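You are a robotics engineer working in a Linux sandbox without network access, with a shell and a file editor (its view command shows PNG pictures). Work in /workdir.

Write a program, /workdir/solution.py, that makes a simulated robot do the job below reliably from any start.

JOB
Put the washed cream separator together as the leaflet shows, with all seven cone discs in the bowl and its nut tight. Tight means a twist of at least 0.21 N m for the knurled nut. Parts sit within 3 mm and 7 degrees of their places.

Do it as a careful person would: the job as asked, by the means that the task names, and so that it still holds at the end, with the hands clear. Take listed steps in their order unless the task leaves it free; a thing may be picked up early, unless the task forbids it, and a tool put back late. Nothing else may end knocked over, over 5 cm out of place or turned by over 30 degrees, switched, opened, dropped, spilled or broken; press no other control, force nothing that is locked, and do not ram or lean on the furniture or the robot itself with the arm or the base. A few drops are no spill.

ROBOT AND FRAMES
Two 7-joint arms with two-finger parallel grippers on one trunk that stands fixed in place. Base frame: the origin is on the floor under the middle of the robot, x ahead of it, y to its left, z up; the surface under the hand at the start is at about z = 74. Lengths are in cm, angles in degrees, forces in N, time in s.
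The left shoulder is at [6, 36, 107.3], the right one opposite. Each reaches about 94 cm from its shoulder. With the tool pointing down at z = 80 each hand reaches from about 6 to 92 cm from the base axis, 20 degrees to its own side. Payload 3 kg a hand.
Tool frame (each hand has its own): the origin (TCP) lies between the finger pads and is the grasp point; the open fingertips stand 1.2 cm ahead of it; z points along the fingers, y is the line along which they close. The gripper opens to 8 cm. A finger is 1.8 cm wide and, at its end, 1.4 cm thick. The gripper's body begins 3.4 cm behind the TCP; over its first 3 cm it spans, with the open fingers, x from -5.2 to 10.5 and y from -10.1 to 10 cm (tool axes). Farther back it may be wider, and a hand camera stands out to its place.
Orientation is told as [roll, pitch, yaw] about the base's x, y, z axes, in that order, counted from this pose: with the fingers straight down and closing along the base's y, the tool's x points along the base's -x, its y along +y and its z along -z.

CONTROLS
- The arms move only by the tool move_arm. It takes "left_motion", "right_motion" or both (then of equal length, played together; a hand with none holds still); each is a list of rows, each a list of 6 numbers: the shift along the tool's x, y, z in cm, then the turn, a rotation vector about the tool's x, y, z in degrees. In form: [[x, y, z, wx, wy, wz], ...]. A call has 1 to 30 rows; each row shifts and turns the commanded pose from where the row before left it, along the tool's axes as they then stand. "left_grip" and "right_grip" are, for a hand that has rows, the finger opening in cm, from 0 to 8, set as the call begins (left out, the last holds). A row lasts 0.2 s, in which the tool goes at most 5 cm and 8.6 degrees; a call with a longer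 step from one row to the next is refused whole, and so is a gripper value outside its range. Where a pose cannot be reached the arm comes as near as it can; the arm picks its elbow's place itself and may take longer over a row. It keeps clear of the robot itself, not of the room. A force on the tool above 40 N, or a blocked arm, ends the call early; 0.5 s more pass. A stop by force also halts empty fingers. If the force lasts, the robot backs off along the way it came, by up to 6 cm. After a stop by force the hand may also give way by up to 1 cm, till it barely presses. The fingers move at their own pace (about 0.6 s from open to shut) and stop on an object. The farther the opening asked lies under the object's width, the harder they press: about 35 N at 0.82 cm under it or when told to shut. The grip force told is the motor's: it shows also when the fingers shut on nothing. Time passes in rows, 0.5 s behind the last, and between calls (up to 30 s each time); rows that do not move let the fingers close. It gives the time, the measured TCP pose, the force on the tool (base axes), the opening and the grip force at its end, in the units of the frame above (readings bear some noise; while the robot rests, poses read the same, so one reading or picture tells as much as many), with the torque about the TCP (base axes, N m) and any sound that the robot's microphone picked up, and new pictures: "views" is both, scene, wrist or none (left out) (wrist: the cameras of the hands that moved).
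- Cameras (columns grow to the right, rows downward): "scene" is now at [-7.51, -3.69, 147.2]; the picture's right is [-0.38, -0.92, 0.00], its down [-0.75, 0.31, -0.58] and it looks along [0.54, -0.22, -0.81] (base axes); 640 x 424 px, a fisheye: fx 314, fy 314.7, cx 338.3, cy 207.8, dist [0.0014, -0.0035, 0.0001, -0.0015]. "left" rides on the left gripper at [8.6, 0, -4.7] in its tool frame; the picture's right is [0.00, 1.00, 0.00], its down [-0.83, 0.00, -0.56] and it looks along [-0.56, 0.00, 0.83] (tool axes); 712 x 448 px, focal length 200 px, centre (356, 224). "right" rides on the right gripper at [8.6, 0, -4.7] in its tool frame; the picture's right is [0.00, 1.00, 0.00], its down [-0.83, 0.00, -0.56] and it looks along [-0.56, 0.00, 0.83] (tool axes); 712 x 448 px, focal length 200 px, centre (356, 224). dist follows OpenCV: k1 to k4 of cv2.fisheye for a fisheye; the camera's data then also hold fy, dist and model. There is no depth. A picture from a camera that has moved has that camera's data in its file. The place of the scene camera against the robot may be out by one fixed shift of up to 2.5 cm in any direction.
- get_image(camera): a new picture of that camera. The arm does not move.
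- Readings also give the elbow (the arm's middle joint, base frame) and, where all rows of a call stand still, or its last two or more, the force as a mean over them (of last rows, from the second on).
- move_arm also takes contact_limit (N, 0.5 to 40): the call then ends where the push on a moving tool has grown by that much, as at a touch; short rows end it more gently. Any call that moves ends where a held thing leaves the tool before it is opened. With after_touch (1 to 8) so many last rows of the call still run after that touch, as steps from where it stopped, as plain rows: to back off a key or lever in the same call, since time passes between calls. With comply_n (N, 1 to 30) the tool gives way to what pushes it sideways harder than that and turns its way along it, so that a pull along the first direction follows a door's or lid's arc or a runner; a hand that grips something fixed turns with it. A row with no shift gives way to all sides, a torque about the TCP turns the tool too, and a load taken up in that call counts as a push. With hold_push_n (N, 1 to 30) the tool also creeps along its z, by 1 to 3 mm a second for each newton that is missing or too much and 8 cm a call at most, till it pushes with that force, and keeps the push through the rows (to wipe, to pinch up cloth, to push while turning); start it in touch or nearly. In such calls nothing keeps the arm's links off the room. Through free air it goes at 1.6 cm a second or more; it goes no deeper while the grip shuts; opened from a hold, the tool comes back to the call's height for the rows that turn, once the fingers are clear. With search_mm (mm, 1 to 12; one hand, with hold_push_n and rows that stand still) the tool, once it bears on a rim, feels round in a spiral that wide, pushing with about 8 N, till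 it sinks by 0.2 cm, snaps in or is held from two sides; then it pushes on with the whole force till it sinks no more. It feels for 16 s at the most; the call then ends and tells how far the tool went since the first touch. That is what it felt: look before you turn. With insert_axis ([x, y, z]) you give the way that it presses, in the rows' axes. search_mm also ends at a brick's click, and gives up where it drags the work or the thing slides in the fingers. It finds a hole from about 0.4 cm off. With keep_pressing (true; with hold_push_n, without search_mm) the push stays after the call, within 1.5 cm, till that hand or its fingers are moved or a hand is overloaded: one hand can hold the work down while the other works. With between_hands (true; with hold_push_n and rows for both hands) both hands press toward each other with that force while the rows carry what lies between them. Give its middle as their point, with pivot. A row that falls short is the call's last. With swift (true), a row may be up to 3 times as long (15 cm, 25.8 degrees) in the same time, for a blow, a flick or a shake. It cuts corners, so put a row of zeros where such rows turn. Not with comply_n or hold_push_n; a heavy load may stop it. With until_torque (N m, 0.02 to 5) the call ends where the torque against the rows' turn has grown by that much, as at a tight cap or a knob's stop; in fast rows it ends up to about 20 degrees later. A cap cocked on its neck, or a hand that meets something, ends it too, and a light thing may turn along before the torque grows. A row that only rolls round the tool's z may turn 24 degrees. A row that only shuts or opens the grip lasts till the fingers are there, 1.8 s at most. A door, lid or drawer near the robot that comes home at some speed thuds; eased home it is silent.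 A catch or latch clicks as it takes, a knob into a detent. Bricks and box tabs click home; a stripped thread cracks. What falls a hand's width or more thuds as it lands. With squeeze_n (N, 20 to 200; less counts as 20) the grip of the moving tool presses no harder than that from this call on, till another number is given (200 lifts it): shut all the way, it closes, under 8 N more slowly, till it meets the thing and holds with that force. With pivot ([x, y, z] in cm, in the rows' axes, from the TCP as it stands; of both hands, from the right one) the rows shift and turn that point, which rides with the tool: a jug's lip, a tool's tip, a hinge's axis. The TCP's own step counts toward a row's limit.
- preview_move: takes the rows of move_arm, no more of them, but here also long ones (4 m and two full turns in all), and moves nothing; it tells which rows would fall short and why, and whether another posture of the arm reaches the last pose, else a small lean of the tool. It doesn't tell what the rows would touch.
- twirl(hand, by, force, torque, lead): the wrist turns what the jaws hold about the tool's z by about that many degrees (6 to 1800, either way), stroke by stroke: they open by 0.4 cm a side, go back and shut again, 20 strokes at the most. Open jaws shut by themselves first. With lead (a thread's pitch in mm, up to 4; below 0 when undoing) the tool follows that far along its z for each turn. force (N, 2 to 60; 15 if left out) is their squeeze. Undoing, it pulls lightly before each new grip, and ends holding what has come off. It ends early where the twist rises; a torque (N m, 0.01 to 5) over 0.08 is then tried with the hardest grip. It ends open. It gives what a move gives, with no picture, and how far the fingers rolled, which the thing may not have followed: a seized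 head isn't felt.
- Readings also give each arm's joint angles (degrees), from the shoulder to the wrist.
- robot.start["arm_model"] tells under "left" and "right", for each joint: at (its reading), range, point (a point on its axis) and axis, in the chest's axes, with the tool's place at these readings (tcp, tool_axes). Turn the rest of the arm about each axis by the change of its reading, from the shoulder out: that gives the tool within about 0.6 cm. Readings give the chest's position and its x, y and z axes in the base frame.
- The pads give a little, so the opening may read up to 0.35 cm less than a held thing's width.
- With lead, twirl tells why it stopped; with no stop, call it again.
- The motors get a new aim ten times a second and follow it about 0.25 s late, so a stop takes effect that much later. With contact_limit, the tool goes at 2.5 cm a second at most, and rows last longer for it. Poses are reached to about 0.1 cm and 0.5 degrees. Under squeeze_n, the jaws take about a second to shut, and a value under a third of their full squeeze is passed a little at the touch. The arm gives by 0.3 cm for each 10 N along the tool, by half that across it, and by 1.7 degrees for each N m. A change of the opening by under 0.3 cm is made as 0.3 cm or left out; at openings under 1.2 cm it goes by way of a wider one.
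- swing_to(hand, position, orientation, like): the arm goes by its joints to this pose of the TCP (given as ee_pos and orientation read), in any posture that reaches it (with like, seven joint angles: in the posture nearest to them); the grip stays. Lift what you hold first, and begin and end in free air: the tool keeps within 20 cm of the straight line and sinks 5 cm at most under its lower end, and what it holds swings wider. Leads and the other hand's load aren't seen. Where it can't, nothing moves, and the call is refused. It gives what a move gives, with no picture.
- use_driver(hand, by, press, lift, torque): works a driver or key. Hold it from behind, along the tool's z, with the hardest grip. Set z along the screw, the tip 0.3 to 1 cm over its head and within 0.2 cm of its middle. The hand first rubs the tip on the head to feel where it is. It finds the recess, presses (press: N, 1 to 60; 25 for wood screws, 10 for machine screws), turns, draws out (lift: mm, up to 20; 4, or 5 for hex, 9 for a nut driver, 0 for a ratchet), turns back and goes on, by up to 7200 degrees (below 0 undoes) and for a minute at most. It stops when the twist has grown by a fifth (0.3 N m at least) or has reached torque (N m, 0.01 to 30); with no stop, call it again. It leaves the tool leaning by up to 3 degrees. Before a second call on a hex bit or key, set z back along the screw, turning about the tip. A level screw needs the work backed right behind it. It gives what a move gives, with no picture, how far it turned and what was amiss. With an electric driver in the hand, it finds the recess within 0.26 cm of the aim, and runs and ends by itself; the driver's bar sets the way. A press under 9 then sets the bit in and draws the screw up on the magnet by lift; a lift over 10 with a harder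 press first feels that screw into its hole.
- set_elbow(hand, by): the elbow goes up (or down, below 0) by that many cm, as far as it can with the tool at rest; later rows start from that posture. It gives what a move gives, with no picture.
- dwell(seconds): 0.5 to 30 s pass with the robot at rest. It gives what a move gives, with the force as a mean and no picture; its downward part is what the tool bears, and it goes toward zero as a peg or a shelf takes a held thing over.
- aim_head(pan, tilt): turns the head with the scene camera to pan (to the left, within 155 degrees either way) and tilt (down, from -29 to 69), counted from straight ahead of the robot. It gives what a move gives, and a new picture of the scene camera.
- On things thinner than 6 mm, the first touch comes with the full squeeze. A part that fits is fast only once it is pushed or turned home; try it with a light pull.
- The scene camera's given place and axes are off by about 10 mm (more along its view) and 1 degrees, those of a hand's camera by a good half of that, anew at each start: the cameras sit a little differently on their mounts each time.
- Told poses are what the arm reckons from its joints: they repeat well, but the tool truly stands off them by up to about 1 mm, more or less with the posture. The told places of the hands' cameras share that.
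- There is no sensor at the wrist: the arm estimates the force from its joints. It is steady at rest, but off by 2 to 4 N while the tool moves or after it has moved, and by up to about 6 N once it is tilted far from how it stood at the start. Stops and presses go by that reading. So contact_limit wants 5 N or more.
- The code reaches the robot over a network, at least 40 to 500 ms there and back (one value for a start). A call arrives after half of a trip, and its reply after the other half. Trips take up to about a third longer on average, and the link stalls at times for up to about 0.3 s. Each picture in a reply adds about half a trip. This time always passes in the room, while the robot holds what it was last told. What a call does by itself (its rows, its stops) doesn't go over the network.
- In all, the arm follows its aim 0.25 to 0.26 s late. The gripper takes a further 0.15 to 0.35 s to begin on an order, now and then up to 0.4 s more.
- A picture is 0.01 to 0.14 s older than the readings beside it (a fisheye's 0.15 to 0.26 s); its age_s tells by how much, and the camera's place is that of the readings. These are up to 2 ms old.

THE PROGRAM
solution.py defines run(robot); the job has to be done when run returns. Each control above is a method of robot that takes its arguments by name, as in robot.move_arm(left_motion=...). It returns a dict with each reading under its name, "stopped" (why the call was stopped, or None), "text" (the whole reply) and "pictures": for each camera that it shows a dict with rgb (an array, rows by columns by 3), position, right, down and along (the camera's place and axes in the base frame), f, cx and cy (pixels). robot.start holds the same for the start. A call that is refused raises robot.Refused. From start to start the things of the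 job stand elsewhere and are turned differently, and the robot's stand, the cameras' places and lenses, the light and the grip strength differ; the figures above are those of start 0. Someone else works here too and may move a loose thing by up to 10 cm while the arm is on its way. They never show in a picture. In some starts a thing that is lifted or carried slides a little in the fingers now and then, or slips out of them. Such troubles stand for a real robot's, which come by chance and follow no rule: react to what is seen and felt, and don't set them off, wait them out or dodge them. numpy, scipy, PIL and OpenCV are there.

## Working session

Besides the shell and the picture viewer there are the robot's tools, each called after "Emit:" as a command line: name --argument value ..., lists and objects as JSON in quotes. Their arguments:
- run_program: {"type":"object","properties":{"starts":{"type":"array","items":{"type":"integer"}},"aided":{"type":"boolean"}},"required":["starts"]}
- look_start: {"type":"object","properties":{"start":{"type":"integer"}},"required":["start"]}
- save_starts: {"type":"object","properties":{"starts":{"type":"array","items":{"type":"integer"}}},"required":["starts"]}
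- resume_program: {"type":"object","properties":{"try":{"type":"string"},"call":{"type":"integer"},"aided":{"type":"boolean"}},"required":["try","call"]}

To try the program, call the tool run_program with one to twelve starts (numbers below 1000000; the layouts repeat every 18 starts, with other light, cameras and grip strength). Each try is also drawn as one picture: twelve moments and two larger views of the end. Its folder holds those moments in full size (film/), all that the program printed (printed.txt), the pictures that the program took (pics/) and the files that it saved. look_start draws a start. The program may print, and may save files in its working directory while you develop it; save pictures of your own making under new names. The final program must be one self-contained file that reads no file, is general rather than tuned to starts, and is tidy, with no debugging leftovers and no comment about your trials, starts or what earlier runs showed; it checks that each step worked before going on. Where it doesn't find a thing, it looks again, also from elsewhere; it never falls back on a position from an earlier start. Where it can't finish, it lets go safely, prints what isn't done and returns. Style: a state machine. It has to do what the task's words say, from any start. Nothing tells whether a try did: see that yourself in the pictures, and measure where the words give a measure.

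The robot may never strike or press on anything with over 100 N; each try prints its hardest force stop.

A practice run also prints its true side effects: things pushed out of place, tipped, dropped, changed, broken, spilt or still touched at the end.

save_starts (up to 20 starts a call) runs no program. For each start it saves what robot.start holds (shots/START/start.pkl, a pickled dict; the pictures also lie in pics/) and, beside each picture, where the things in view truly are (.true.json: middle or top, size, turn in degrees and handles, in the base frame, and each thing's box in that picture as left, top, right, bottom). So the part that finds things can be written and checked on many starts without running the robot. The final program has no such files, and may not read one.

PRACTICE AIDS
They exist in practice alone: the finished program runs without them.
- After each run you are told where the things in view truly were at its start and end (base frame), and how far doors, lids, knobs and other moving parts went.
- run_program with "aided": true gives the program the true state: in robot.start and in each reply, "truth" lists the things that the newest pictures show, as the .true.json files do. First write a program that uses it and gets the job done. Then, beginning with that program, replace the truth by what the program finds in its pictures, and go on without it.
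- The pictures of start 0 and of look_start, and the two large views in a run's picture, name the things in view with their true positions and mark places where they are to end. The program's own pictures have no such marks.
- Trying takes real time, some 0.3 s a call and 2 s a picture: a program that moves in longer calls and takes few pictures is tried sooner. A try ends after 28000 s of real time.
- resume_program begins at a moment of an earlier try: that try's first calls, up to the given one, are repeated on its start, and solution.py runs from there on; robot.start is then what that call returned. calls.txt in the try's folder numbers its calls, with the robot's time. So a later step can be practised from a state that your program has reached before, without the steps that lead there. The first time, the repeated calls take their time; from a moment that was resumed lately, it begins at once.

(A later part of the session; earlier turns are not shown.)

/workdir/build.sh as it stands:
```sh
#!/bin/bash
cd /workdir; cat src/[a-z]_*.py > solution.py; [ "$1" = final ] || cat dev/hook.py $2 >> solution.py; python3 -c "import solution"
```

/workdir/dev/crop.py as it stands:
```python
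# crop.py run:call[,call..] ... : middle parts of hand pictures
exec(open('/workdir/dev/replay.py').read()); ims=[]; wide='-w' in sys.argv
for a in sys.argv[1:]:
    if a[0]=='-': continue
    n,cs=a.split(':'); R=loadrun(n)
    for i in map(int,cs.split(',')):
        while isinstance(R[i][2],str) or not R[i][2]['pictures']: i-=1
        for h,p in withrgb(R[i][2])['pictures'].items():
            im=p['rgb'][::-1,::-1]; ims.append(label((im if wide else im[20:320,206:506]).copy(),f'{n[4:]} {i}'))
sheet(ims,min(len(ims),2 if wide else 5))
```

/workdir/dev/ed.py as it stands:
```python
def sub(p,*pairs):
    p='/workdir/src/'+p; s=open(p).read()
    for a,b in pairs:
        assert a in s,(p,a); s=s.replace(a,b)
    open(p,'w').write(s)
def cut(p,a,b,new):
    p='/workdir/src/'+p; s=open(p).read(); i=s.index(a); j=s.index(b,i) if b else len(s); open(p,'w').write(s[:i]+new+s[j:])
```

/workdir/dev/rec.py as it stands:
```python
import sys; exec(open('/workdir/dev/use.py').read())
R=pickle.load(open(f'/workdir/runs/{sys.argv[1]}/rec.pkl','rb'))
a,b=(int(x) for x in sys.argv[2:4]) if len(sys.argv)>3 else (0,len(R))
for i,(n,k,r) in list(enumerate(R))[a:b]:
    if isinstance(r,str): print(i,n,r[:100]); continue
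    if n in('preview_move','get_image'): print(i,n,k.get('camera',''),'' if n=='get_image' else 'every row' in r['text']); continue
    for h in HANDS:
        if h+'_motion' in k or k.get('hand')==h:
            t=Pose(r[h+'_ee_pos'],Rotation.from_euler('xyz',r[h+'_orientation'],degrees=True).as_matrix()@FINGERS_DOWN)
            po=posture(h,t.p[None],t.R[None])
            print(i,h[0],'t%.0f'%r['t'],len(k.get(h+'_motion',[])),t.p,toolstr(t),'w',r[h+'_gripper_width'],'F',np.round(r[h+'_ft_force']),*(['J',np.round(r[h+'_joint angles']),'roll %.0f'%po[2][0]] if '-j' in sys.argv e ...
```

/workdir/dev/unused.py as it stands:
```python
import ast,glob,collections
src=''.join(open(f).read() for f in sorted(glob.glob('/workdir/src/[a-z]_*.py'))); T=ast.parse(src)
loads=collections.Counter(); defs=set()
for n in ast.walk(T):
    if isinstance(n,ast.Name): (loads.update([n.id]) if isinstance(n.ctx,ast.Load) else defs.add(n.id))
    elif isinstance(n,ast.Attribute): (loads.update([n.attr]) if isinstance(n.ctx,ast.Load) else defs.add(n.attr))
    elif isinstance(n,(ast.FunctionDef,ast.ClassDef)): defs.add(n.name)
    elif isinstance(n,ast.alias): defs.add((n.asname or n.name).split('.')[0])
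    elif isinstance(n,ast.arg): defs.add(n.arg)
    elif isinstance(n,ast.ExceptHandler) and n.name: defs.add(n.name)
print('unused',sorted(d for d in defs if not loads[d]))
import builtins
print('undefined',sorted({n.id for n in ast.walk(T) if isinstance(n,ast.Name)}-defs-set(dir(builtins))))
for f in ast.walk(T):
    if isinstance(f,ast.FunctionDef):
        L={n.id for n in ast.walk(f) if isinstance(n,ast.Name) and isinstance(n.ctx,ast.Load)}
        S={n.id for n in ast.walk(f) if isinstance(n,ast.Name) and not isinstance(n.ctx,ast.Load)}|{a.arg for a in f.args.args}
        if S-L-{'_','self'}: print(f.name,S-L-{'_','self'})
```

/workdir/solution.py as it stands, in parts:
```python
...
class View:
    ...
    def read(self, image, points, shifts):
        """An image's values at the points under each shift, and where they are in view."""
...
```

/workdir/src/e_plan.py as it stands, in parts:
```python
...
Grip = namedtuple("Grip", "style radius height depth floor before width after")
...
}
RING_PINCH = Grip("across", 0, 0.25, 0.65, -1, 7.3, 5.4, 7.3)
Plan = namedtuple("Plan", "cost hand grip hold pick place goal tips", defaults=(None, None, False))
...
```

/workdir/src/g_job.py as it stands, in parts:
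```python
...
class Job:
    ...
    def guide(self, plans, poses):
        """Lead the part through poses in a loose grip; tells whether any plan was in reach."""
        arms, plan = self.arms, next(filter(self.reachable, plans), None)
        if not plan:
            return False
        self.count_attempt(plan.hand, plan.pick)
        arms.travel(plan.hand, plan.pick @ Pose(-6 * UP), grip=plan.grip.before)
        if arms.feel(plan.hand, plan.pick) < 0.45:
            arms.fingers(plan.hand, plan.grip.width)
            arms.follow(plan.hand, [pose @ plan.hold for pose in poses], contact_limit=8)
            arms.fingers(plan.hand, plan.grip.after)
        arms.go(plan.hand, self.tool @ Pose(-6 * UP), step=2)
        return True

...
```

Emit:
run_program --starts '[0,1,9,10,12,15]' --aided true

```text
start 0: the program ran to its end; ended at 381 s after 185 calls; force stops 0; side effects: none; picture: runs/037_start0/film.png
truly, at the start (base frame, cm): bowl base middle [80.5, -8.8, 78.6], turned 111.0 degrees; rubber ring middle [77.5, 14.2, 76.1], turned -61.0 degrees; cone disc middle [64.1, 23.9, 77.0], turned -108.0 degrees; cone disc middle [61.8, 17.0, 77.0], turned -108.0 degrees; cone disc middle [59.5, 10.2, 77.0], turned -108.0 degrees; cone disc middle [57.3, 3.4, 77.0], turned -108.0 degrees; cone disc middle [56.8, 26.3, 77.0], turned -108.0 degrees; cone disc middle [54.6, 19.4, 77.0], turned -108.0 degrees; cone disc middle [52.3, 12.6, 77.0], turned -108.0 degrees; necked disc middle [50.1, 5.7, 77.4], turned -108.0 degrees; bowl hood middle [59.2, 36.0, 77.0], turned 12.0 degrees; milk spout middle [76.2, -28.6, 76.8], turned -152.0 degrees; cream spout middle [57.3, -28.6, 76.2], turned -104.0 degrees; float chamber middle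 [62.6, -48.4, 75.7], turned 15.0 degrees; float middle [44.6, -14.8, 74.8], turned -1.0 degrees; milk vat middle [83.7, -47.9, 77.1], turned -72.0 degrees
truly, at the end (base frame, cm): bowl base middle [66.0, -7.0, 84.6], turned 90.0 degrees; rubber ring middle [65.9, -7.0, 81.6], turned -40.0 degrees; cone disc middle [64.1, 23.9, 77.0], turned -108.0 degrees; cone disc middle [61.8, 17.0, 77.0], turned -108.0 degrees; cone disc middle [59.5, 10.2, 77.0], turned -108.0 degrees; cone disc middle [57.3, 3.4, 77.0], turned -108.0 degrees; cone disc middle [56.8, 26.3, 77.0], turned -108.0 degrees; cone disc middle [54.6, 19.4, 77.0], turned -108.0 degrees; cone disc middle [52.3, 12.6, 77.0], turned -108.0 degrees; necked disc middle [50.1, 5.7, 77.4], turned -108.0 degrees; bowl hood middle [59.2, 36.0, 77.0], turned 12.0 degrees; milk spout middle [76.2, -28.6, 76.8], turned -152.0 degrees; cream spout middle [57.3, -28.6, 76.2], turned -104.0 degrees; float chamber middle [62.6, -48.4, 75.7], turned 15.0 degrees; float middle [44.6, -14.8, 74.8], turned -1.0 degrees; milk vat middle [83.7, -47.9, 77.1], turned -72.0 degrees
The separator is put together, but its nut was not felt tight.
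MB 285 real 498 cpu 54 check>find#93 judge>recentre#112 recentre>check#117 check>find#125 judge>recentre#144 recentre>check#149 check>find#157 judge>recentre#176 recentre>check#184

start 1: the program ran to its end; ended at 213 s after 102 calls; force stops 0; side effects: none; picture: runs/037_start1/film.png
truly, at the start (base frame, cm): bowl base middle [45.5, -3.4, 78.6], turned 160.0 degrees; rubber ring middle [67.6, 22.8, 76.1], turned -99.0 degrees; cone disc middle [52.8, 32.0, 77.0], turned -89.0 degrees; cone disc middle [52.9, 24.8, 77.0], turned -89.0 degrees; cone disc middle [53.0, 17.6, 77.0], turned -89.0 degrees; cone disc middle [53.1, 10.4, 77.0], turned -89.0 degrees; cone disc middle [45.2, 31.9, 77.0], turned -89.0 degrees; cone disc middle [45.3, 24.7, 77.0], turned -89.0 degrees; cone disc middle [45.4, 17.5, 77.0], turned -89.0 degrees; necked disc middle [45.5, 10.3, 77.4], turned -89.0 degrees; bowl hood middle [63.7, 40.6, 77.0], turned -91.0 degrees; milk spout middle [62.7, -20.6, 76.8], turned -139.0 degrees; cream spout middle [48.4, -20.9, 76.2], turned -123.0 degrees; float chamber middle [57.7, -37.7, 75.7], turned 90.0 degrees; float middle [69.7, -2.1, 74.8], turned 68.0 degrees; milk vat middle [74.0, -42.3, 77.1], turned -112.0 degrees
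truly, at the end (base frame, cm): bowl base middle [56.0, -2.0, 84.6], turned -180.0 degrees; rubber ring middle [56.0, -2.0, 81.6], turned -138.0 degrees; cone disc middle [52.8, 32.0, 77.0], turned -89.0 degrees; cone disc middle [52.9, 24.8, 77.0], turned -89.0 degrees; cone disc middle [53.0, 17.6, 77.0], turned -89.0 degrees; cone disc middle [53.1, 10.4, 77.0], turned -89.0 degrees; cone disc middle [45.2, 31.9, 77.0], turned -89.0 degrees; cone disc middle [45.3, 24.7, 77.0], turned -89.0 degrees; cone disc middle [45.4, 17.5, 77.0], turned -89.0 degrees; necked disc middle [45.5, 10.3, 77.4], turned -89.0 degrees; bowl hood middle [63.7, 40.6, 77.0], turned -91.0 degrees; milk spout middle [62.7, -20.6, 76.8], turned -139.0 degrees; cream spout middle [48.4, -20.9, 76.2], turned -123.0 degrees; float chamber middle [57.7, -37.7, 75.7], turned 90.0 degrees; float middle [69.7, -2.1, 74.8], turned 68.0 degrees; milk vat middle [74.0, -42.3, 77.1], turned -112.0 degrees
The separator is put together, but its nut was not felt tight.
MB 281 real 302 cpu 43 check>find#75 judge>recentre#94 recentre>check#101

start 9: the program ran to its end; ended at 219 s after 104 calls; force stops 0; side effects: none; picture: runs/037_start9/film.png
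truly, at the start (base frame, cm): bowl base middle [81.3, -21.2, 78.6], turned -37.0 degrees; rubber ring middle [80.3, -1.8, 76.1], turned -55.0 degrees; cone disc middle [56.2, 23.3, 77.0], turned -79.0 degrees; cone disc middle [57.6, 16.2, 77.0], turned -79.0 degrees; cone disc middle [58.9, 9.1, 77.0], turned -79.0 degrees; cone disc middle [60.3, 2.1, 77.0], turned -79.0 degrees; cone disc middle [48.7, 21.8, 77.0], turned -79.0 degrees; cone disc middle [50.1, 14.7, 77.0], turned -79.0 degrees; cone disc middle [51.5, 7.7, 77.0], turned -79.0 degrees; necked disc middle [52.8, 0.6, 77.4], turned -79.0 degrees; bowl hood middle [83.1, 22.2, 77.0], turned 96.0 degrees; milk spout middle [69.4, -36.1, 76.8], turned 91.0 degrees; cream spout middle [52.8, -34.5, 76.2], turned -48.0 degrees; float chamber middle [61.8, -58.8, 75.7], turned -145.0 degrees; float middle [57.2, -13.8, 74.8], turned 5.0 degrees; milk vat middle [85.7, -45.7, 77.1], turned -16.0 degrees
truly, at the end (base frame, cm): bowl base middle [66.0, -17.0, 84.6], turned 1.0 degrees; rubber ring middle [66.0, -17.0, 81.6], turned -117.0 degrees; cone disc middle [56.2, 23.3, 77.0], turned -79.0 degrees; cone disc middle [57.6, 16.2, 77.0], turned -79.0 degrees; cone disc middle [58.9, 9.1, 77.0], turned -79.0 degrees; cone disc middle [60.3, 2.1, 77.0], turned -79.0 degrees; cone disc middle [48.7, 21.8, 77.0], turned -79.0 degrees; cone disc middle [50.1, 14.7, 77.0], turned -79.0 degrees; cone disc middle [51.5, 7.7, 77.0], turned -79.0 degrees; necked disc middle [52.8, 0.6, 77.4], turned -79.0 degrees; bowl hood middle [83.1, 22.2, 77.0], turned 96.0 degrees; milk spout middle [69.4, -36.1, 76.8], turned 91.0 degrees; cream spout middle [52.8, -34.5, 76.2], turned -48.0 degrees; float chamber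 middle [61.8, -58.8, 75.7], turned -145.0 degrees; float middle [57.2, -13.8, 74.8], turned 5.0 degrees; milk vat middle [85.7, -45.7, 77.1], turned -16.0 degrees
The separator is put together, but its nut was not felt tight.
MB 281 real 330 cpu 44 check>find#78 judge>recentre#96 recentre>check#103

start 10: the program ran to its end; ended at 152 s after 68 calls; force stops 0; side effects: none; picture: runs/037_start10/film.png
truly, at the start (base frame, cm): bowl base middle [66.6, -8.2, 78.6], turned -89.0 degrees; rubber ring middle [62.3, 18.6, 76.1], turned -95.0 degrees; cone disc middle [46.1, 29.2, 77.0], turned -90.0 degrees; cone disc middle [46.1, 22.0, 77.0], turned -90.0 degrees; cone disc middle [46.0, 14.8, 77.0], turned -90.0 degrees; cone disc middle [46.0, 7.6, 77.0], turned -90.0 degrees; cone disc middle [38.5, 29.3, 77.0], turned -90.0 degrees; cone disc middle [38.5, 22.1, 77.0], turned -90.0 degrees; cone disc middle [38.4, 14.9, 77.0], turned -90.0 degrees; necked disc middle [38.4, 7.7, 77.4], turned -90.0 degrees; bowl hood middle [50.5, 38.7, 77.0], turned 66.0 degrees; milk spout middle [66.1, -27.3, 76.8], turned -70.0 degrees; cream spout middle [45.3, -28.2, 76.2], turned -116.0 degrees; float chamber middle [34.7, -45.5, 75.7], turned -4.0 degrees; float middle [38.5, -11.1, 74.8], turned 87.0 degrees; milk vat middle [52.9, -49.1, 77.1], turned 152.0 degrees
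truly, at the end (base frame, cm): bowl base middle [51.0, -7.0, 84.6], turned -90.0 degrees; rubber ring middle [51.0, -7.1, 81.6], turned -92.0 degrees; cone disc middle [46.1, 29.2, 77.0], turned -90.0 degrees; cone disc middle [46.1, 22.0, 77.0], turned -90.0 degrees; cone disc middle [46.0, 14.8, 77.0], turned -90.0 degrees; cone disc middle [46.0, 7.6, 77.0], turned -90.0 degrees; cone disc middle [38.5, 29.3, 77.0], turned -90.0 degrees; cone disc middle [38.5, 22.1, 77.0], turned -90.0 degrees; cone disc middle [38.4, 14.9, 77.0], turned -90.0 degrees; necked disc middle [38.4, 7.7, 77.4], turned -90.0 degrees; bowl hood middle [50.5, 38.7, 77.0], turned 66.0 degrees; milk spout middle [66.1, -27.3, 76.8], turned -70.0 degrees; cream spout middle [45.3, -28.2, 76.2], turned -116.0 degrees; float chamber middle [34.7, -45.5, 75.7], turned -4.0 degrees; float middle [38.5, -11.1, 74.8], turned 87.0 degrees; milk vat middle [52.9, -49.1, 77.1], turned 152.0 degrees
The separator is put together, but its nut was not felt tight.
MB 281 real 244 cpu 38

start 12: the program ran to its end; ended at 228 s after 102 calls; force stops 0; side effects: none; picture: runs/037_start12/film.png
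truly, at the start (base frame, cm): bowl base middle [77.7, -7.2, 79.6], turned -24.0 degrees; rubber ring middle [75.5, 3.3, 76.1], turned -96.0 degrees; cone disc middle [55.5, 18.8, 77.0], turned -88.0 degrees; cone disc middle [55.8, 11.6, 77.0], turned -88.0 degrees; cone disc middle [56.0, 4.4, 77.0], turned -88.0 degrees; cone disc middle [56.3, -2.8, 77.0], turned -88.0 degrees; cone disc middle [47.9, 18.5, 77.0], turned -88.0 degrees; cone disc middle [48.2, 11.3, 77.0], turned -88.0 degrees; cone disc middle [48.4, 4.1, 77.0], turned -88.0 degrees; necked disc middle [48.7, -3.1, 77.4], turned -88.0 degrees; bowl hood middle [71.8, 20.9, 77.0], turned -173.0 degrees; milk spout middle [75.7, -28.8, 76.8], turned 100.0 degrees; cream spout middle [50.1, -41.5, 76.2], turned 127.0 degrees; float chamber middle [50.6, -64.6, 75.7], turned -6.0 degrees; float middle [44.3, -23.3, 74.8], turned -4.0 degrees; milk vat middle [81.5, -52.6, 77.1], turned -148.0 degrees
truly, at the end (base frame, cm): bowl base middle [61.0, -17.0, 84.6], turned -1.0 degrees; rubber ring middle [60.9, -17.0, 81.6], turned -49.0 degrees; cone disc middle [55.5, 18.8, 77.0], turned -88.0 degrees; cone disc middle [55.8, 11.6, 77.0], turned -88.0 degrees; cone disc middle [56.0, 4.4, 77.0], turned -88.0 degrees; cone disc middle [56.3, -2.8, 77.0], turned -88.0 degrees; cone disc middle [47.9, 18.5, 77.0], turned -88.0 degrees; cone disc middle [48.2, 11.3, 77.0], turned -88.0 degrees; cone disc middle [48.4, 4.1, 77.0], turned -88.0 degrees; necked disc middle [48.7, -3.1, 77.4], turned -88.0 degrees; bowl hood middle [71.8, 20.9, 77.0], turned -173.0 degrees; milk spout middle [75.7, -28.8, 76.8], turned 100.0 degrees; cream spout middle [50.1, -41.5, 76.2], turned 127.0 degrees;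 float chamber middle [50.6, -64.6, 75.7], turned -6.0 degrees; float middle [44.3, -23.3, 74.8], turned -4.0 degrees; milk vat middle [81.5, -52.6, 77.1], turned -148.0 degrees
The separator is put together, but its nut was not felt tight.
MB 281 real 337 cpu 43 check>find#76 judge>recentre#94 recentre>check#101

start 15: the program ran to its end; ended at 216 s after 106 calls; force stops 0; side effects: none; picture: runs/037_start15/film.png
truly, at the start (base frame, cm): bowl base middle [66.3, -2.8, 78.6], turned 75.0 degrees; rubber ring middle [58.9, 7.4, 76.1], turned -90.0 degrees; cone disc middle [41.5, 23.2, 77.0], turned -70.0 degrees; cone disc middle [43.9, 16.5, 77.0], turned -70.0 degrees; cone disc middle [46.4, 9.7, 77.0], turned -70.0 degrees; cone disc middle [48.8, 2.9, 77.0], turned -70.0 degrees; cone disc middle [34.3, 20.7, 77.0], turned -70.0 degrees; cone disc middle [36.8, 13.9, 77.0], turned -70.0 degrees; cone disc middle [39.2, 7.1, 77.0], turned -70.0 degrees; necked disc middle [41.6, 0.3, 77.4], turned -70.0 degrees; bowl hood middle [76.5, 21.4, 77.0], turned 67.0 degrees; milk spout middle [55.6, -40.8, 76.8], turned -165.0 degrees; cream spout middle [39.1, -37.6, 76.2], turned -86.0 degrees; float chamber middle [40.4, -62.3, 75.7], turned 76.0 degrees; float middle [35.4, -9.0, 74.8], turned 130.0 degrees; milk vat middle [64.1, -61.8, 77.1], turned -22.0 degrees
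truly, at the end (base frame, cm): bowl base middle [51.0, -17.0, 84.6], turned 88.0 degrees; rubber ring middle [51.0, -17.0, 81.6], turned 109.0 degrees; cone disc middle [41.5, 23.2, 77.0], turned -70.0 degrees; cone disc middle [43.9, 16.5, 77.0], turned -70.0 degrees; cone disc middle [46.4, 9.7, 77.0], turned -70.0 degrees; cone disc middle [48.8, 2.9, 77.0], turned -70.0 degrees; cone disc middle [34.3, 20.7, 77.0], turned -70.0 degrees; cone disc middle [36.8, 13.9, 77.0], turned -70.0 degrees; cone disc middle [39.2, 7.1, 77.0], turned -70.0 degrees; necked disc middle [41.6, 0.3, 77.4], turned -70.0 degrees; bowl hood middle [76.5, 21.4, 77.0], turned 67.0 degrees; milk spout middle [55.6, -40.8, 76.8], turned -165.0 degrees; cream spout middle [39.1, -37.6, 76.2], turned -86.0 degrees; float chamber middle [40.4, -62.3, 75.7], turned 76.0 degrees; float middle [35.4, -9.0, 74.8], turned 130.0 degrees; milk vat middle [64.1, -61.8, 77.1], turned -22.0 degrees
The separator is put together, but its nut was not felt tight.
MB 281 real 323 cpu 44 check>find#79 judge>recentre#98 recentre>check#105
```

```bash
cd /workdir && export OMP_NUM_THREADS=1; grep anyhow runs/037_start0/log.txt; python3 dev/rec.py 037_start0 111 118; python3 dev/rec.py 037_start0 144 150;  python3 dev/rec.py 037_start0 176 185; python3 dev/rec.py 037_start1 94 101; python3 dev/rec.py 037_start12 94 101; python3 dev/crop.py 037_start0:117,149,184 037_start1:101 037_start12:101
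```

```text
  #111 anyhow ring 3 at [66.   -7.02 81.63] -> [67.42 -6.92 82.36] tilt 29 score 0.62 err [ 0.12  0.08 -0.04] truetilt 28
  #143 anyhow ring 3 at [66.   -7.02 81.63] -> [67.4  -6.9  82.37] tilt 29 score 0.63 err [ 0.1   0.1  -0.03] truetilt 28
  #175 anyhow ring 3 at [66.   -7.02 81.63] -> [67.45 -6.87 82.38] tilt 28 score 0.62 err [ 0.15  0.13 -0.02] truetilt 28
111 get_image right 
112 r t232 16 [ 32.03 -45.98 108.  ] 0/0 w 8.0 F [-2. -0. -0.]  
113 preview_move  True
114 l t240 30 [ 63.76 -10.62  86.34] -154/53 w 7.29 F [ 0. -5.  1.] {'left_grip': 7.3} 
115 l t243 12 [66.77 -7.61 83.15] -154/52 w 7.29 F [-1. -5.  2.] {'contact_limit': 7.0} , as far along as the tool got
116 l t244 4 [ 63.41 -10.92  86.81] -154/53 w 7.29 F [ 1. -5. -1.]  
117 get_image left 
144 r t295 19 [ 31.99 -46.02 108.02] 0/0 w 8.0 F [-1.  0.  0.]  
145 preview_move  True
146 l t302 30 [ 63.96 -10.5   86.33] -154/53 w 7.29 F [-1. -3.  0.] {'left_grip': 7.3} 
147 l t306 12 [66.68 -7.6  83.18] -154/52 w 7.29 F [-1. -4.  2.] {'contact_limit': 7.0} , as far along as the tool got
148 l t307 3 [ 63.37 -11.05  86.81] -154/52 w 7.29 F [-1. -4. -0.]  
149 get_image left 
176 r t357 15 [ 31.94 -46.02 108.03] -0/0 w 8.0 F [ 0.  1. -0.]  
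177 preview_move  True
178 l t364 30 [63.38 -9.91 86.75] -159/52 w 7.29 F [-0. -4.  0.] {'left_grip': 7.3} 
179 l t368 13 [66.93 -7.23 82.95] -159/51 w 7.29 F [-1. -4.  2.] {'contact_limit': 7.0} 
180 l t369 1 [66.96 -7.21 82.96] -159/51 w 5.91 F [-0. -4.  3.] {'left_grip': 5.4} 
181 l t371 8 [65.76 -7.27 83.82] -159/52 w 5.91 F [ 3. -5.  1.] {'contact_limit': 8} 
182 l t372 1 [65.57 -7.31 83.69] -159/52 w 7.31 F [-0. -6. -0.] {'left_grip': 7.3} 
183 l t374 3 [ 61.81 -10.05  87.55] -159/52 w 7.31 F [ 1. -2. -0.]  
184 get_image left 
94 preview_move  True
95 r t200 26 [59.56 -3.52 86.77] -11/49 w 7.29 F [0. 1. 0.] {'right_grip': 7.3} 
96 r t203 12 [55.23 -2.03 82.86] -11/49 w 7.29 F [ 2. -0.  1.] {'contact_limit': 7.0} 
97 r t204 1 [55.21 -2.18 82.82] -11/49 w 5.87 F [ 0. -1.  0.] {'right_grip': 5.4} 
98 r t206 8 [56.46 -2.07 83.92] -11/49 w 5.87 F [ 1.  2. -1.] {'contact_limit': 8} 
99 r t208 1 [56.52 -2.04 83.96] -11/49 w 7.26 F [ 1.  2. -1.] {'right_grip': 7.3} 
100 r t209 3 [60.8  -3.43 87.8 ] -11/49 w 7.26 F [ 2. -0. -1.]  
94 preview_move  True
95 r t211 13 [ 61.68 -13.34  86.59] 77/52 w 7.31 F [-1. -1.  4.] {'right_grip': 7.3} 
96 r t215 12 [ 60.61 -17.9   82.97] 77/52 w 7.31 F [-1. -1.  2.] {'contact_limit': 7.0} 
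97 r t216 1 [ 60.6  -17.89  82.96] 77/52 w 5.84 F [-1. -1.  2.] {'right_grip': 5.4} 
98 r t219 8 [ 60.96 -16.64  84.03] 77/52 w 5.84 F [-1. -2.  2.] {'contact_limit': 8} 
99 r t220 1 [ 60.98 -16.65  84.04] 77/52 w 7.24 F [-1. -2.  2.] {'right_grip': 7.3} 
100 r t222 4 [ 62.02 -12.01  87.73] 77/52 w 7.24 F [-2. -1.  2.]  
```

View /workdir/pics/m.png

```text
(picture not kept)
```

```bash
cd /workdir && export OMP_NUM_THREADS=1; python3 - <<'E'
exec(open('dev/ed.py').read())
sub('g_job.py',('''        arms, plan = self.arms, next(filter(self.reachable, plans), None)
        if not plan:''','''        arms = self.arms
        plan = next(filter(self.reachable, sorted(plans, key=self.cost_of)), None)
        if not plan:'''))
sub('e_plan.py',('''Grip("across", 0, 0.25, 0.65, -1, 7.3, 5.4, 7.3)''','''Grip("across", 0, 0.35, 0.65, -1, 7.3, 5.5, 7.3)'''))
E
python3 dev/unused.py; awk 'length>100' src/*.py; mkdir -p dev/old/src038 && cp src/*.py dev/old/src038/; ./build.sh; tail -5 solution.py | cut -c1-150
```

```text
unused ['_', '__call__', '__init__', '__matmul__']
undefined []
    try: Job(Recorder(robot)).run()
    except Exception: print(traceback.format_exc()[-900:])
    finally:
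        open('log.txt','w').write('\n'.join(LOG)+'\n'); pickle.dump(REC,open('rec.pkl','wb'))
        import resource; print('MB',resource.getrusage(0).ru_maxrss//1000,'real',round(time.time()-t),'cpu',round(time.process_time()-c),' '.join(l.sp
```

Emit:
run_program --starts '[102,103,104,105,106,107,108,109,110,111]'

```text
start 102: the program ran to its end; ended at 771 s after 367 calls; force stops 0; side effects: none; picture: runs/038_start102/film.png
truly, at the start (base frame, cm): bowl base middle [77.7, -7.2, 79.6], turned -24.0 degrees; rubber ring middle [75.5, 3.3, 76.1], turned -96.0 degrees; cone disc middle [55.5, 18.8, 77.0], turned -88.0 degrees; cone disc middle [55.8, 11.6, 77.0], turned -88.0 degrees; cone disc middle [56.0, 4.4, 77.0], turned -88.0 degrees; cone disc middle [56.3, -2.8, 77.0], turned -88.0 degrees; cone disc middle [47.9, 18.5, 77.0], turned -88.0 degrees; cone disc middle [48.2, 11.3, 77.0], turned -88.0 degrees; cone disc middle [48.4, 4.1, 77.0], turned -88.0 degrees; necked disc middle [48.7, -3.1, 77.4], turned -88.0 degrees; bowl hood middle [71.8, 20.9, 77.0], turned -173.0 degrees; milk spout middle [75.7, -28.8, 76.8], turned 100.0 degrees; cream spout middle [50.1, -41.5, 76.2], turned 127.0 degrees; float chamber middle [50.6, -64.6, 75.7], turned -6.0 degrees; float middle [44.3, -23.3, 74.8], turned -4.0 degrees; milk vat middle [81.5, -52.6, 77.1], turned -148.0 degrees
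truly, at the end (base frame, cm): milk spout middle [59.3, -15.2, 82.7], turned 133.0 degrees; cream spout middle [59.2, -18.8, 87.1], turned -136.0 degrees; float chamber middle [60.9, -17.1, 90.3], turned -19.0 degrees; milk vat middle [61.0, -17.0, 94.4], turned -154.0 degrees; vat stopper middle [61.0, -17.0, 96.0], turned -118.0 degrees
The separator is put together, and its nut is tight.
MB 281 real 2096 cpu 78 grasp>choose#193 approach>find#196 judge>choose#214

start 103: the program ran to its end; ended at 736 s after 338 calls; force stops 0; side effects: none; picture: runs/038_start103/film.png
truly, at the start (base frame, cm): bowl base middle [69.0, -6.3, 78.6], turned -28.0 degrees; rubber ring middle [59.2, 6.0, 76.1], turned -91.0 degrees; cone disc middle [49.3, 19.4, 77.0], turned -89.0 degrees; cone disc middle [49.5, 12.2, 77.0], turned -89.0 degrees; cone disc middle [49.6, 5.0, 77.0], turned -89.0 degrees; cone disc middle [49.8, -2.2, 77.0], turned -89.0 degrees; cone disc middle [41.7, 19.2, 77.0], turned -89.0 degrees; cone disc middle [41.9, 12.0, 77.0], turned -89.0 degrees; cone disc middle [42.0, 4.8, 77.0], turned -89.0 degrees; necked disc middle [42.2, -2.4, 77.4], turned -89.0 degrees; bowl hood middle [68.2, 19.9, 77.0], turned -77.0 degrees; milk spout middle [58.4, -26.4, 76.8], turned 81.0 degrees; cream spout middle [39.1, -44.9, 76.2], turned -178.0 degrees; float chamber middle [42.4, -59.7, 75.7], turned 118.0 degrees; float middle [41.3, -28.0, 74.8], turned -143.0 degrees; milk vat middle [61.6, -63.5, 77.1], turned -179.0 degrees
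truly, at the end (base frame, cm): bowl base middle [51.0, -17.0, 84.6], turned -4.0 degrees; bowl hood middle [51.0, -17.1, 84.9], turned -122.0 degrees; milk spout middle [49.2, -15.2, 82.7], turned 135.0 degrees; cream spout middle [49.2, -18.8, 87.1], turned -135.0 degrees; float chamber middle [51.0, -17.0, 90.3], turned 140.0 degrees; float middle [50.9, -17.0, 90.5], turned -52.0 degrees; milk vat middle [51.0, -17.0, 94.4], turned -116.0 degrees; vat stopper middle [51.1, -16.9, 96.0], turned -113.0 degrees; knurled nut middle [51.0, -17.0, 88.6], turned -124.0 degrees; draining board middle [45.8, 8.5, 76.2], turned -89.0 degrees
The separator is put together, and its nut is tight.
MB 281 real 1967 cpu 86

start 104: the program ran to its end; ended at 842 s after 396 calls; force stops 0; side effects: none; picture: runs/038_start104/film.png
truly, at the start (base frame, cm): bowl base middle [78.0, 28.1, 78.6], turned -117.0 degrees; rubber ring middle [64.0, 10.7, 76.1], turned -90.0 degrees; cone disc middle [54.6, 19.9, 77.0], turned -96.0 degrees; cone disc middle [53.8, 12.7, 77.0], turned -96.0 degrees; cone disc middle [53.0, 5.6, 77.0], turned -96.0 degrees; cone disc middle [52.2, -1.6, 77.0], turned -96.0 degrees; cone disc middle [47.0, 20.7, 77.0], turned -96.0 degrees; cone disc middle [46.2, 13.6, 77.0], turned -96.0 degrees; cone disc middle [45.5, 6.4, 77.0], turned -96.0 degrees; necked disc middle [44.7, -0.8, 77.4], turned -96.0 degrees; bowl hood middle [72.9, 12.4, 77.0], turned 87.0 degrees; milk spout middle [68.2, -24.5, 76.8], turned 6.0 degrees; cream spout middle [45.8, -24.4, 76.2], turned 2.0 degrees; float chamber middle [42.8, -42.7, 75.7], turned 89.0 degrees; float middle [44.5, -13.8, 74.8], turned 163.0 degrees; milk vat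 middle [77.8, -44.3, 77.1], turned -80.0 degrees
truly, at the end (base frame, cm): milk spout middle [54.1, -10.2, 82.7], turned 135.0 degrees; cream spout middle [54.2, -13.7, 87.1], turned -135.0 degrees; float chamber middle [56.0, -12.0, 90.3], turned 98.0 degrees; milk vat middle [56.0, -12.1, 94.4], turned -49.0 degrees; vat stopper middle [56.1, -12.1, 96.0], turned -120.0 degrees
The separator is put together, and its nut is tight.
MB 285 real 2124 cpu 100

start 105: the program ran to its end; ended at 891 s after 400 calls; force stops 0; side effects: none; picture: runs/038_start105/film.png
truly, at the start (base frame, cm): bowl base middle [66.3, -2.8, 78.6], turned 75.0 degrees; rubber ring middle [58.9, 7.4, 76.1], turned -90.0 degrees; cone disc middle [41.5, 23.2, 77.0], turned -70.0 degrees; cone disc middle [43.9, 16.5, 77.0], turned -70.0 degrees; cone disc middle [46.4, 9.7, 77.0], turned -70.0 degrees; cone disc middle [48.8, 2.9, 77.0], turned -70.0 degrees; cone disc middle [34.3, 20.7, 77.0], turned -70.0 degrees; cone disc middle [36.8, 13.9, 77.0], turned -70.0 degrees; cone disc middle [39.2, 7.1, 77.0], turned -70.0 degrees; necked disc middle [41.6, 0.3, 77.4], turned -70.0 degrees; bowl hood middle [76.5, 21.4, 77.0], turned 67.0 degrees; milk spout middle [55.6, -40.8, 76.8], turned -165.0 degrees; cream spout middle [39.1, -37.6, 76.2], turned -86.0 degrees; float chamber middle [40.4, -62.3, 75.7], turned 76.0 degrees; float middle [35.4, -9.0, 74.8], turned 130.0 degrees; milk vat middle [64.1, -61.8, 77.1], turned -22.0 degrees
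truly, at the end (base frame, cm): milk spout middle [49.2, -15.3, 82.7], turned 135.0 degrees; cream spout middle [49.2, -18.9, 87.1], turned -135.0 degrees; float chamber middle [50.9, -17.1, 90.3], turned 62.0 degrees; milk vat middle [50.9, -17.1, 94.4], turned 29.0 degrees; vat stopper middle [51.0, -17.1, 96.0], turned -113.0 degrees; draining board middle [41.6, 11.8, 76.2], turned -70.0 degrees
The separator is put together, and its nut is tight.
MB 285 real 2183 cpu 110 carry>lost#267 lost>find#269 judge>choose#331

start 106: the program ran to its end; ended at 896 s after 365 calls; force stops 0; side effects: none; picture: runs/038_start106/film.png
truly, at the start (base frame, cm): bowl base middle [73.6, 13.8, 78.7], turned -7.0 degrees; rubber ring middle [62.9, 15.5, 76.1], turned -93.0 degrees; cone disc middle [46.7, 26.6, 77.0], turned -72.0 degrees; cone disc middle [48.8, 19.7, 77.0], turned -72.0 degrees; cone disc middle [51.0, 12.9, 77.0], turned -72.0 degrees; cone disc middle [53.2, 6.0, 77.0], turned -72.0 degrees; cone disc middle [39.4, 24.3, 77.0], turned -72.0 degrees; cone disc middle [41.6, 17.4, 77.0], turned -72.0 degrees; cone disc middle [43.8, 10.6, 77.0], turned -72.0 degrees; necked disc middle [45.9, 3.7, 77.4], turned -72.0 degrees; bowl hood middle [73.6, 34.1, 77.0], turned -141.0 degrees; milk spout middle [57.0, -23.2, 76.8], turned -94.0 degrees; cream spout middle [43.5, -22.7, 76.2], turned -95.0 degrees; float chamber middle [41.4, -45.2, 75.7], turned 150.0 degrees; float middle [71.1, -3.6, 74.8], turned -20.0 degrees; milk vat middle [59.4, -44.5, 77.1], turned -81.0 degrees
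truly, at the end (base frame, cm): milk spout middle [54.3, -5.3, 82.7], turned 135.0 degrees; cream spout middle [54.2, -8.8, 87.1], turned -135.0 degrees; float chamber middle [55.9, -7.1, 90.3], turned 167.0 degrees; milk vat middle [55.9, -7.1, 94.4], turned -101.0 degrees; vat stopper middle [55.9, -7.2, 96.0], turned -115.0 degrees; draining board middle [46.3, 15.2, 76.2], turned -72.0 degrees
The separator is put together, and its nut is tight.
MB 281 real 2165 cpu 114 approach>find#34 judge>choose#52

start 107: the program ran to its end; ended at 888 s after 403 calls; force stops 0; side effects: none; picture: runs/038_start107/film.png
truly, at the start (base frame, cm): bowl base middle [73.8, 15.2, 78.6], turned 95.0 degrees; rubber ring middle [64.0, 15.7, 76.1], turned -90.0 degrees; cone disc middle [55.2, 33.8, 77.0], turned -92.0 degrees; cone disc middle [55.0, 26.6, 77.0], turned -92.0 degrees; cone disc middle [54.8, 19.5, 77.0], turned -92.0 degrees; cone disc middle [54.6, 12.3, 77.0], turned -92.0 degrees; cone disc middle [47.6, 34.1, 77.0], turned -92.0 degrees; cone disc middle [47.4, 26.9, 77.0], turned -92.0 degrees; cone disc middle [47.2, 19.7, 77.0], turned -92.0 degrees; necked disc middle [47.0, 12.5, 77.4], turned -92.0 degrees; bowl hood middle [83.3, 19.6, 77.0], turned 56.0 degrees; milk spout middle [68.2, -19.0, 76.8], turned -135.0 degrees; cream spout middle [45.4, -19.6, 76.2], turned 27.0 degrees; float chamber middle [44.3, -39.9, 75.7], turned -129.0 degrees; float middle [44.9, 2.3, 74.8], turned -100.0 degrees; milk vat middle [66.8, -49.5, 77.1], turned 65.0 degrees
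truly, at the end (base frame, cm): milk spout middle [54.3, -5.2, 82.7], turned 135.0 degrees; cream spout middle [54.1, -8.7, 87.1], turned -135.0 degrees; float chamber middle [56.0, -6.9, 90.3], turned -127.0 degrees; milk vat middle [55.9, -7.0, 94.4], turned 100.0 degrees; vat stopper middle [56.0, -7.0, 96.0], turned -113.0 degrees; draining board middle [51.1, 23.2, 76.2], turned -92.0 degrees
The separator is put together, and its nut is tight.
MB 281 real 2216 cpu 100 check>find#355 judge>choose#374

start 108: the program ran to its end; ended at 1022 s after 443 calls; force stops 0; side effects: none; picture: runs/038_start108/film.png
truly, at the start (base frame, cm): bowl base middle [80.5, -8.8, 78.6], turned 111.0 degrees; rubber ring middle [77.5, 14.2, 76.1], turned -61.0 degrees; cone disc middle [64.1, 23.9, 77.0], turned -108.0 degrees; cone disc middle [61.8, 17.0, 77.0], turned -108.0 degrees; cone disc middle [59.5, 10.2, 77.0], turned -108.0 degrees; cone disc middle [57.3, 3.4, 77.0], turned -108.0 degrees; cone disc middle [56.8, 26.3, 77.0], turned -108.0 degrees; cone disc middle [54.6, 19.4, 77.0], turned -108.0 degrees; cone disc middle [52.3, 12.6, 77.0], turned -108.0 degrees; necked disc middle [50.1, 5.7, 77.4], turned -108.0 degrees; bowl hood middle [59.2, 36.0, 77.0], turned 12.0 degrees; milk spout middle [76.2, -28.6, 76.8], turned -152.0 degrees; cream spout middle [57.3, -28.6, 76.2], turned -104.0 degrees; float chamber middle [62.6, -48.4, 75.7], turned 15.0 degrees; float middle [44.6, -14.8, 74.8], turned -1.0 degrees; milk vat middle [83.7, -47.9, 77.1], turned -72.0 degrees
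truly, at the end (base frame, cm): milk spout middle [64.2, -5.3, 82.7], turned 137.0 degrees; cream spout middle [64.3, -8.6, 87.1], turned -134.0 degrees; float chamber middle [66.0, -7.0, 90.3], turned -41.0 degrees; milk vat middle [66.0, -7.0, 94.4], turned -99.0 degrees; vat stopper middle [66.0, -6.9, 96.0], turned -73.0 degrees
The separator is put together, and its nut is tight.
MB 285 real 2298 cpu 98 carry>lost#208 lost>find#210 judge>choose#229 carry>lost#293 lost>find#295 judge>choose#313 carry>lost#338 lost>find#340 judge>choose#358 inspect>inspect#439

start 109: the program ran to its end; ended at 754 s after 338 calls; force stops 0; side effects: none; picture: runs/038_start109/film.png
truly, at the start (base frame, cm): bowl base middle [45.5, -3.4, 78.6], turned 160.0 degrees; rubber ring middle [67.6, 22.8, 76.1], turned -99.0 degrees; cone disc middle [52.8, 32.0, 77.0], turned -89.0 degrees; cone disc middle [52.9, 24.8, 77.0], turned -89.0 degrees; cone disc middle [53.0, 17.6, 77.0], turned -89.0 degrees; cone disc middle [53.1, 10.4, 77.0], turned -89.0 degrees; cone disc middle [45.2, 31.9, 77.0], turned -89.0 degrees; cone disc middle [45.3, 24.7, 77.0], turned -89.0 degrees; cone disc middle [45.4, 17.5, 77.0], turned -89.0 degrees; necked disc middle [45.5, 10.3, 77.4], turned -89.0 degrees; bowl hood middle [63.7, 40.6, 77.0], turned -91.0 degrees; milk spout middle [62.7, -20.6, 76.8], turned -139.0 degrees; cream spout middle [48.4, -20.9, 76.2], turned -123.0 degrees; float chamber middle [57.7, -37.7, 75.7], turned 90.0 degrees; float middle [69.7, -2.1, 74.8], turned 68.0 degrees; milk vat middle [74.0, -42.3, 77.1], turned -112.0 degrees
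truly, at the end (base frame, cm): milk spout middle [54.3, -0.3, 82.7], turned 136.0 degrees; cream spout middle [54.3, -3.7, 87.1], turned -135.0 degrees; float chamber middle [56.0, -2.0, 90.3], turned -175.0 degrees; milk vat middle [56.1, -2.0, 94.4], turned -75.0 degrees; vat stopper middle [56.1, -2.1, 96.0], turned -129.0 degrees; draining board middle [49.2, 21.2, 76.2], turned -89.0 degrees
The separator is put together, and its nut is tight.
MB 285 real 1998 cpu 87

start 110: the program ran to its end; ended at 810 s after 374 calls; force stops 0; side effects: none; picture: runs/038_start110/film.png
truly, at the start (base frame, cm): bowl base middle [54.6, -5.7, 78.6], turned 171.0 degrees; rubber ring middle [78.6, 19.3, 76.1], turned -64.0 degrees; cone disc middle [64.2, 33.7, 77.0], turned -89.0 degrees; cone disc middle [64.4, 26.5, 77.0], turned -89.0 degrees; cone disc middle [64.6, 19.3, 77.0], turned -89.0 degrees; cone disc middle [64.7, 12.1, 77.0], turned -89.0 degrees; cone disc middle [56.6, 33.6, 77.0], turned -89.0 degrees; cone disc middle [56.8, 26.4, 77.0], turned -89.0 degrees; cone disc middle [57.0, 19.2, 77.0], turned -89.0 degrees; necked disc middle [57.1, 12.0, 77.4], turned -89.0 degrees; bowl hood middle [57.9, 44.5, 77.0], turned -35.0 degrees; milk spout middle [78.3, -21.1, 76.8], turned 76.0 degrees; cream spout middle [59.5, -25.4, 76.2], turned -140.0 degrees; float chamber middle [61.9, -47.6, 75.7], turned 88.0 degrees; float middle [47.8, 9.9, 74.8], turned 87.0 degrees; milk vat middle [78.6, -42.3, 77.1], turned 79.0 degrees
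truly, at the end (base frame, cm): milk spout middle [64.2, -0.2, 82.7], turned 135.0 degrees; cream spout middle [64.3, -3.7, 87.1], turned -136.0 degrees; float chamber middle [66.0, -2.0, 90.3], turned 73.0 degrees; milk vat middle [66.0, -2.0, 94.4], turned 119.0 degrees; vat stopper middle [66.1, -2.1, 96.0], turned -87.0 degrees
The separator is put together, and its nut is tight.
MB 285 real 2098 cpu 94 grasp>choose#39 approach>find#61 judge>choose#81

start 111: the program ran to its end; ended at 794 s after 359 calls; force stops 0; side effects: none; picture: runs/038_start111/film.png
truly, at the start (base frame, cm): bowl base middle [65.6, 2.8, 78.6], turned 129.0 degrees; rubber ring middle [63.7, 22.3, 76.1], turned -89.0 degrees; cone disc middle [47.5, 39.0, 77.0], turned -85.0 degrees; cone disc middle [48.1, 31.9, 77.0], turned -85.0 degrees; cone disc middle [48.7, 24.7, 77.0], turned -85.0 degrees; cone disc middle [49.3, 17.5, 77.0], turned -85.0 degrees; cone disc middle [39.9, 38.4, 77.0], turned -85.0 degrees; cone disc middle [40.5, 31.2, 77.0], turned -85.0 degrees; cone disc middle [41.1, 24.0, 77.0], turned -85.0 degrees; necked disc middle [41.8, 16.9, 77.4], turned -85.0 degrees; bowl hood middle [60.8, 39.3, 77.0], turned 86.0 degrees; milk spout middle [61.6, -15.1, 76.8], turned -73.0 degrees; cream spout middle [42.3, -26.1, 76.2], turned -91.0 degrees; float chamber middle [38.9, -43.8, 75.7], turned 48.0 degrees; float middle [32.0, -6.6, 74.8], turned 128.0 degrees; milk vat middle [59.3, -36.1, 77.1], turned 113.0 degrees
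truly, at the end (base frame, cm): milk spout middle [49.2, -0.2, 82.7], turned 135.0 degrees; cream spout middle [49.2, -3.6, 87.1], turned -134.0 degrees; float chamber middle [51.0, -1.8, 90.3], turned 64.0 degrees; milk vat middle [51.0, -1.9, 94.4], turned 86.0 degrees; vat stopper middle [51.1, -2.0, 96.0], turned -119.0 degrees; draining board middle [44.6, 27.9, 76.2], turned -85.0 degrees
The separator is put together, and its nut is tight.
MB 288 real 2019 cpu 86
```

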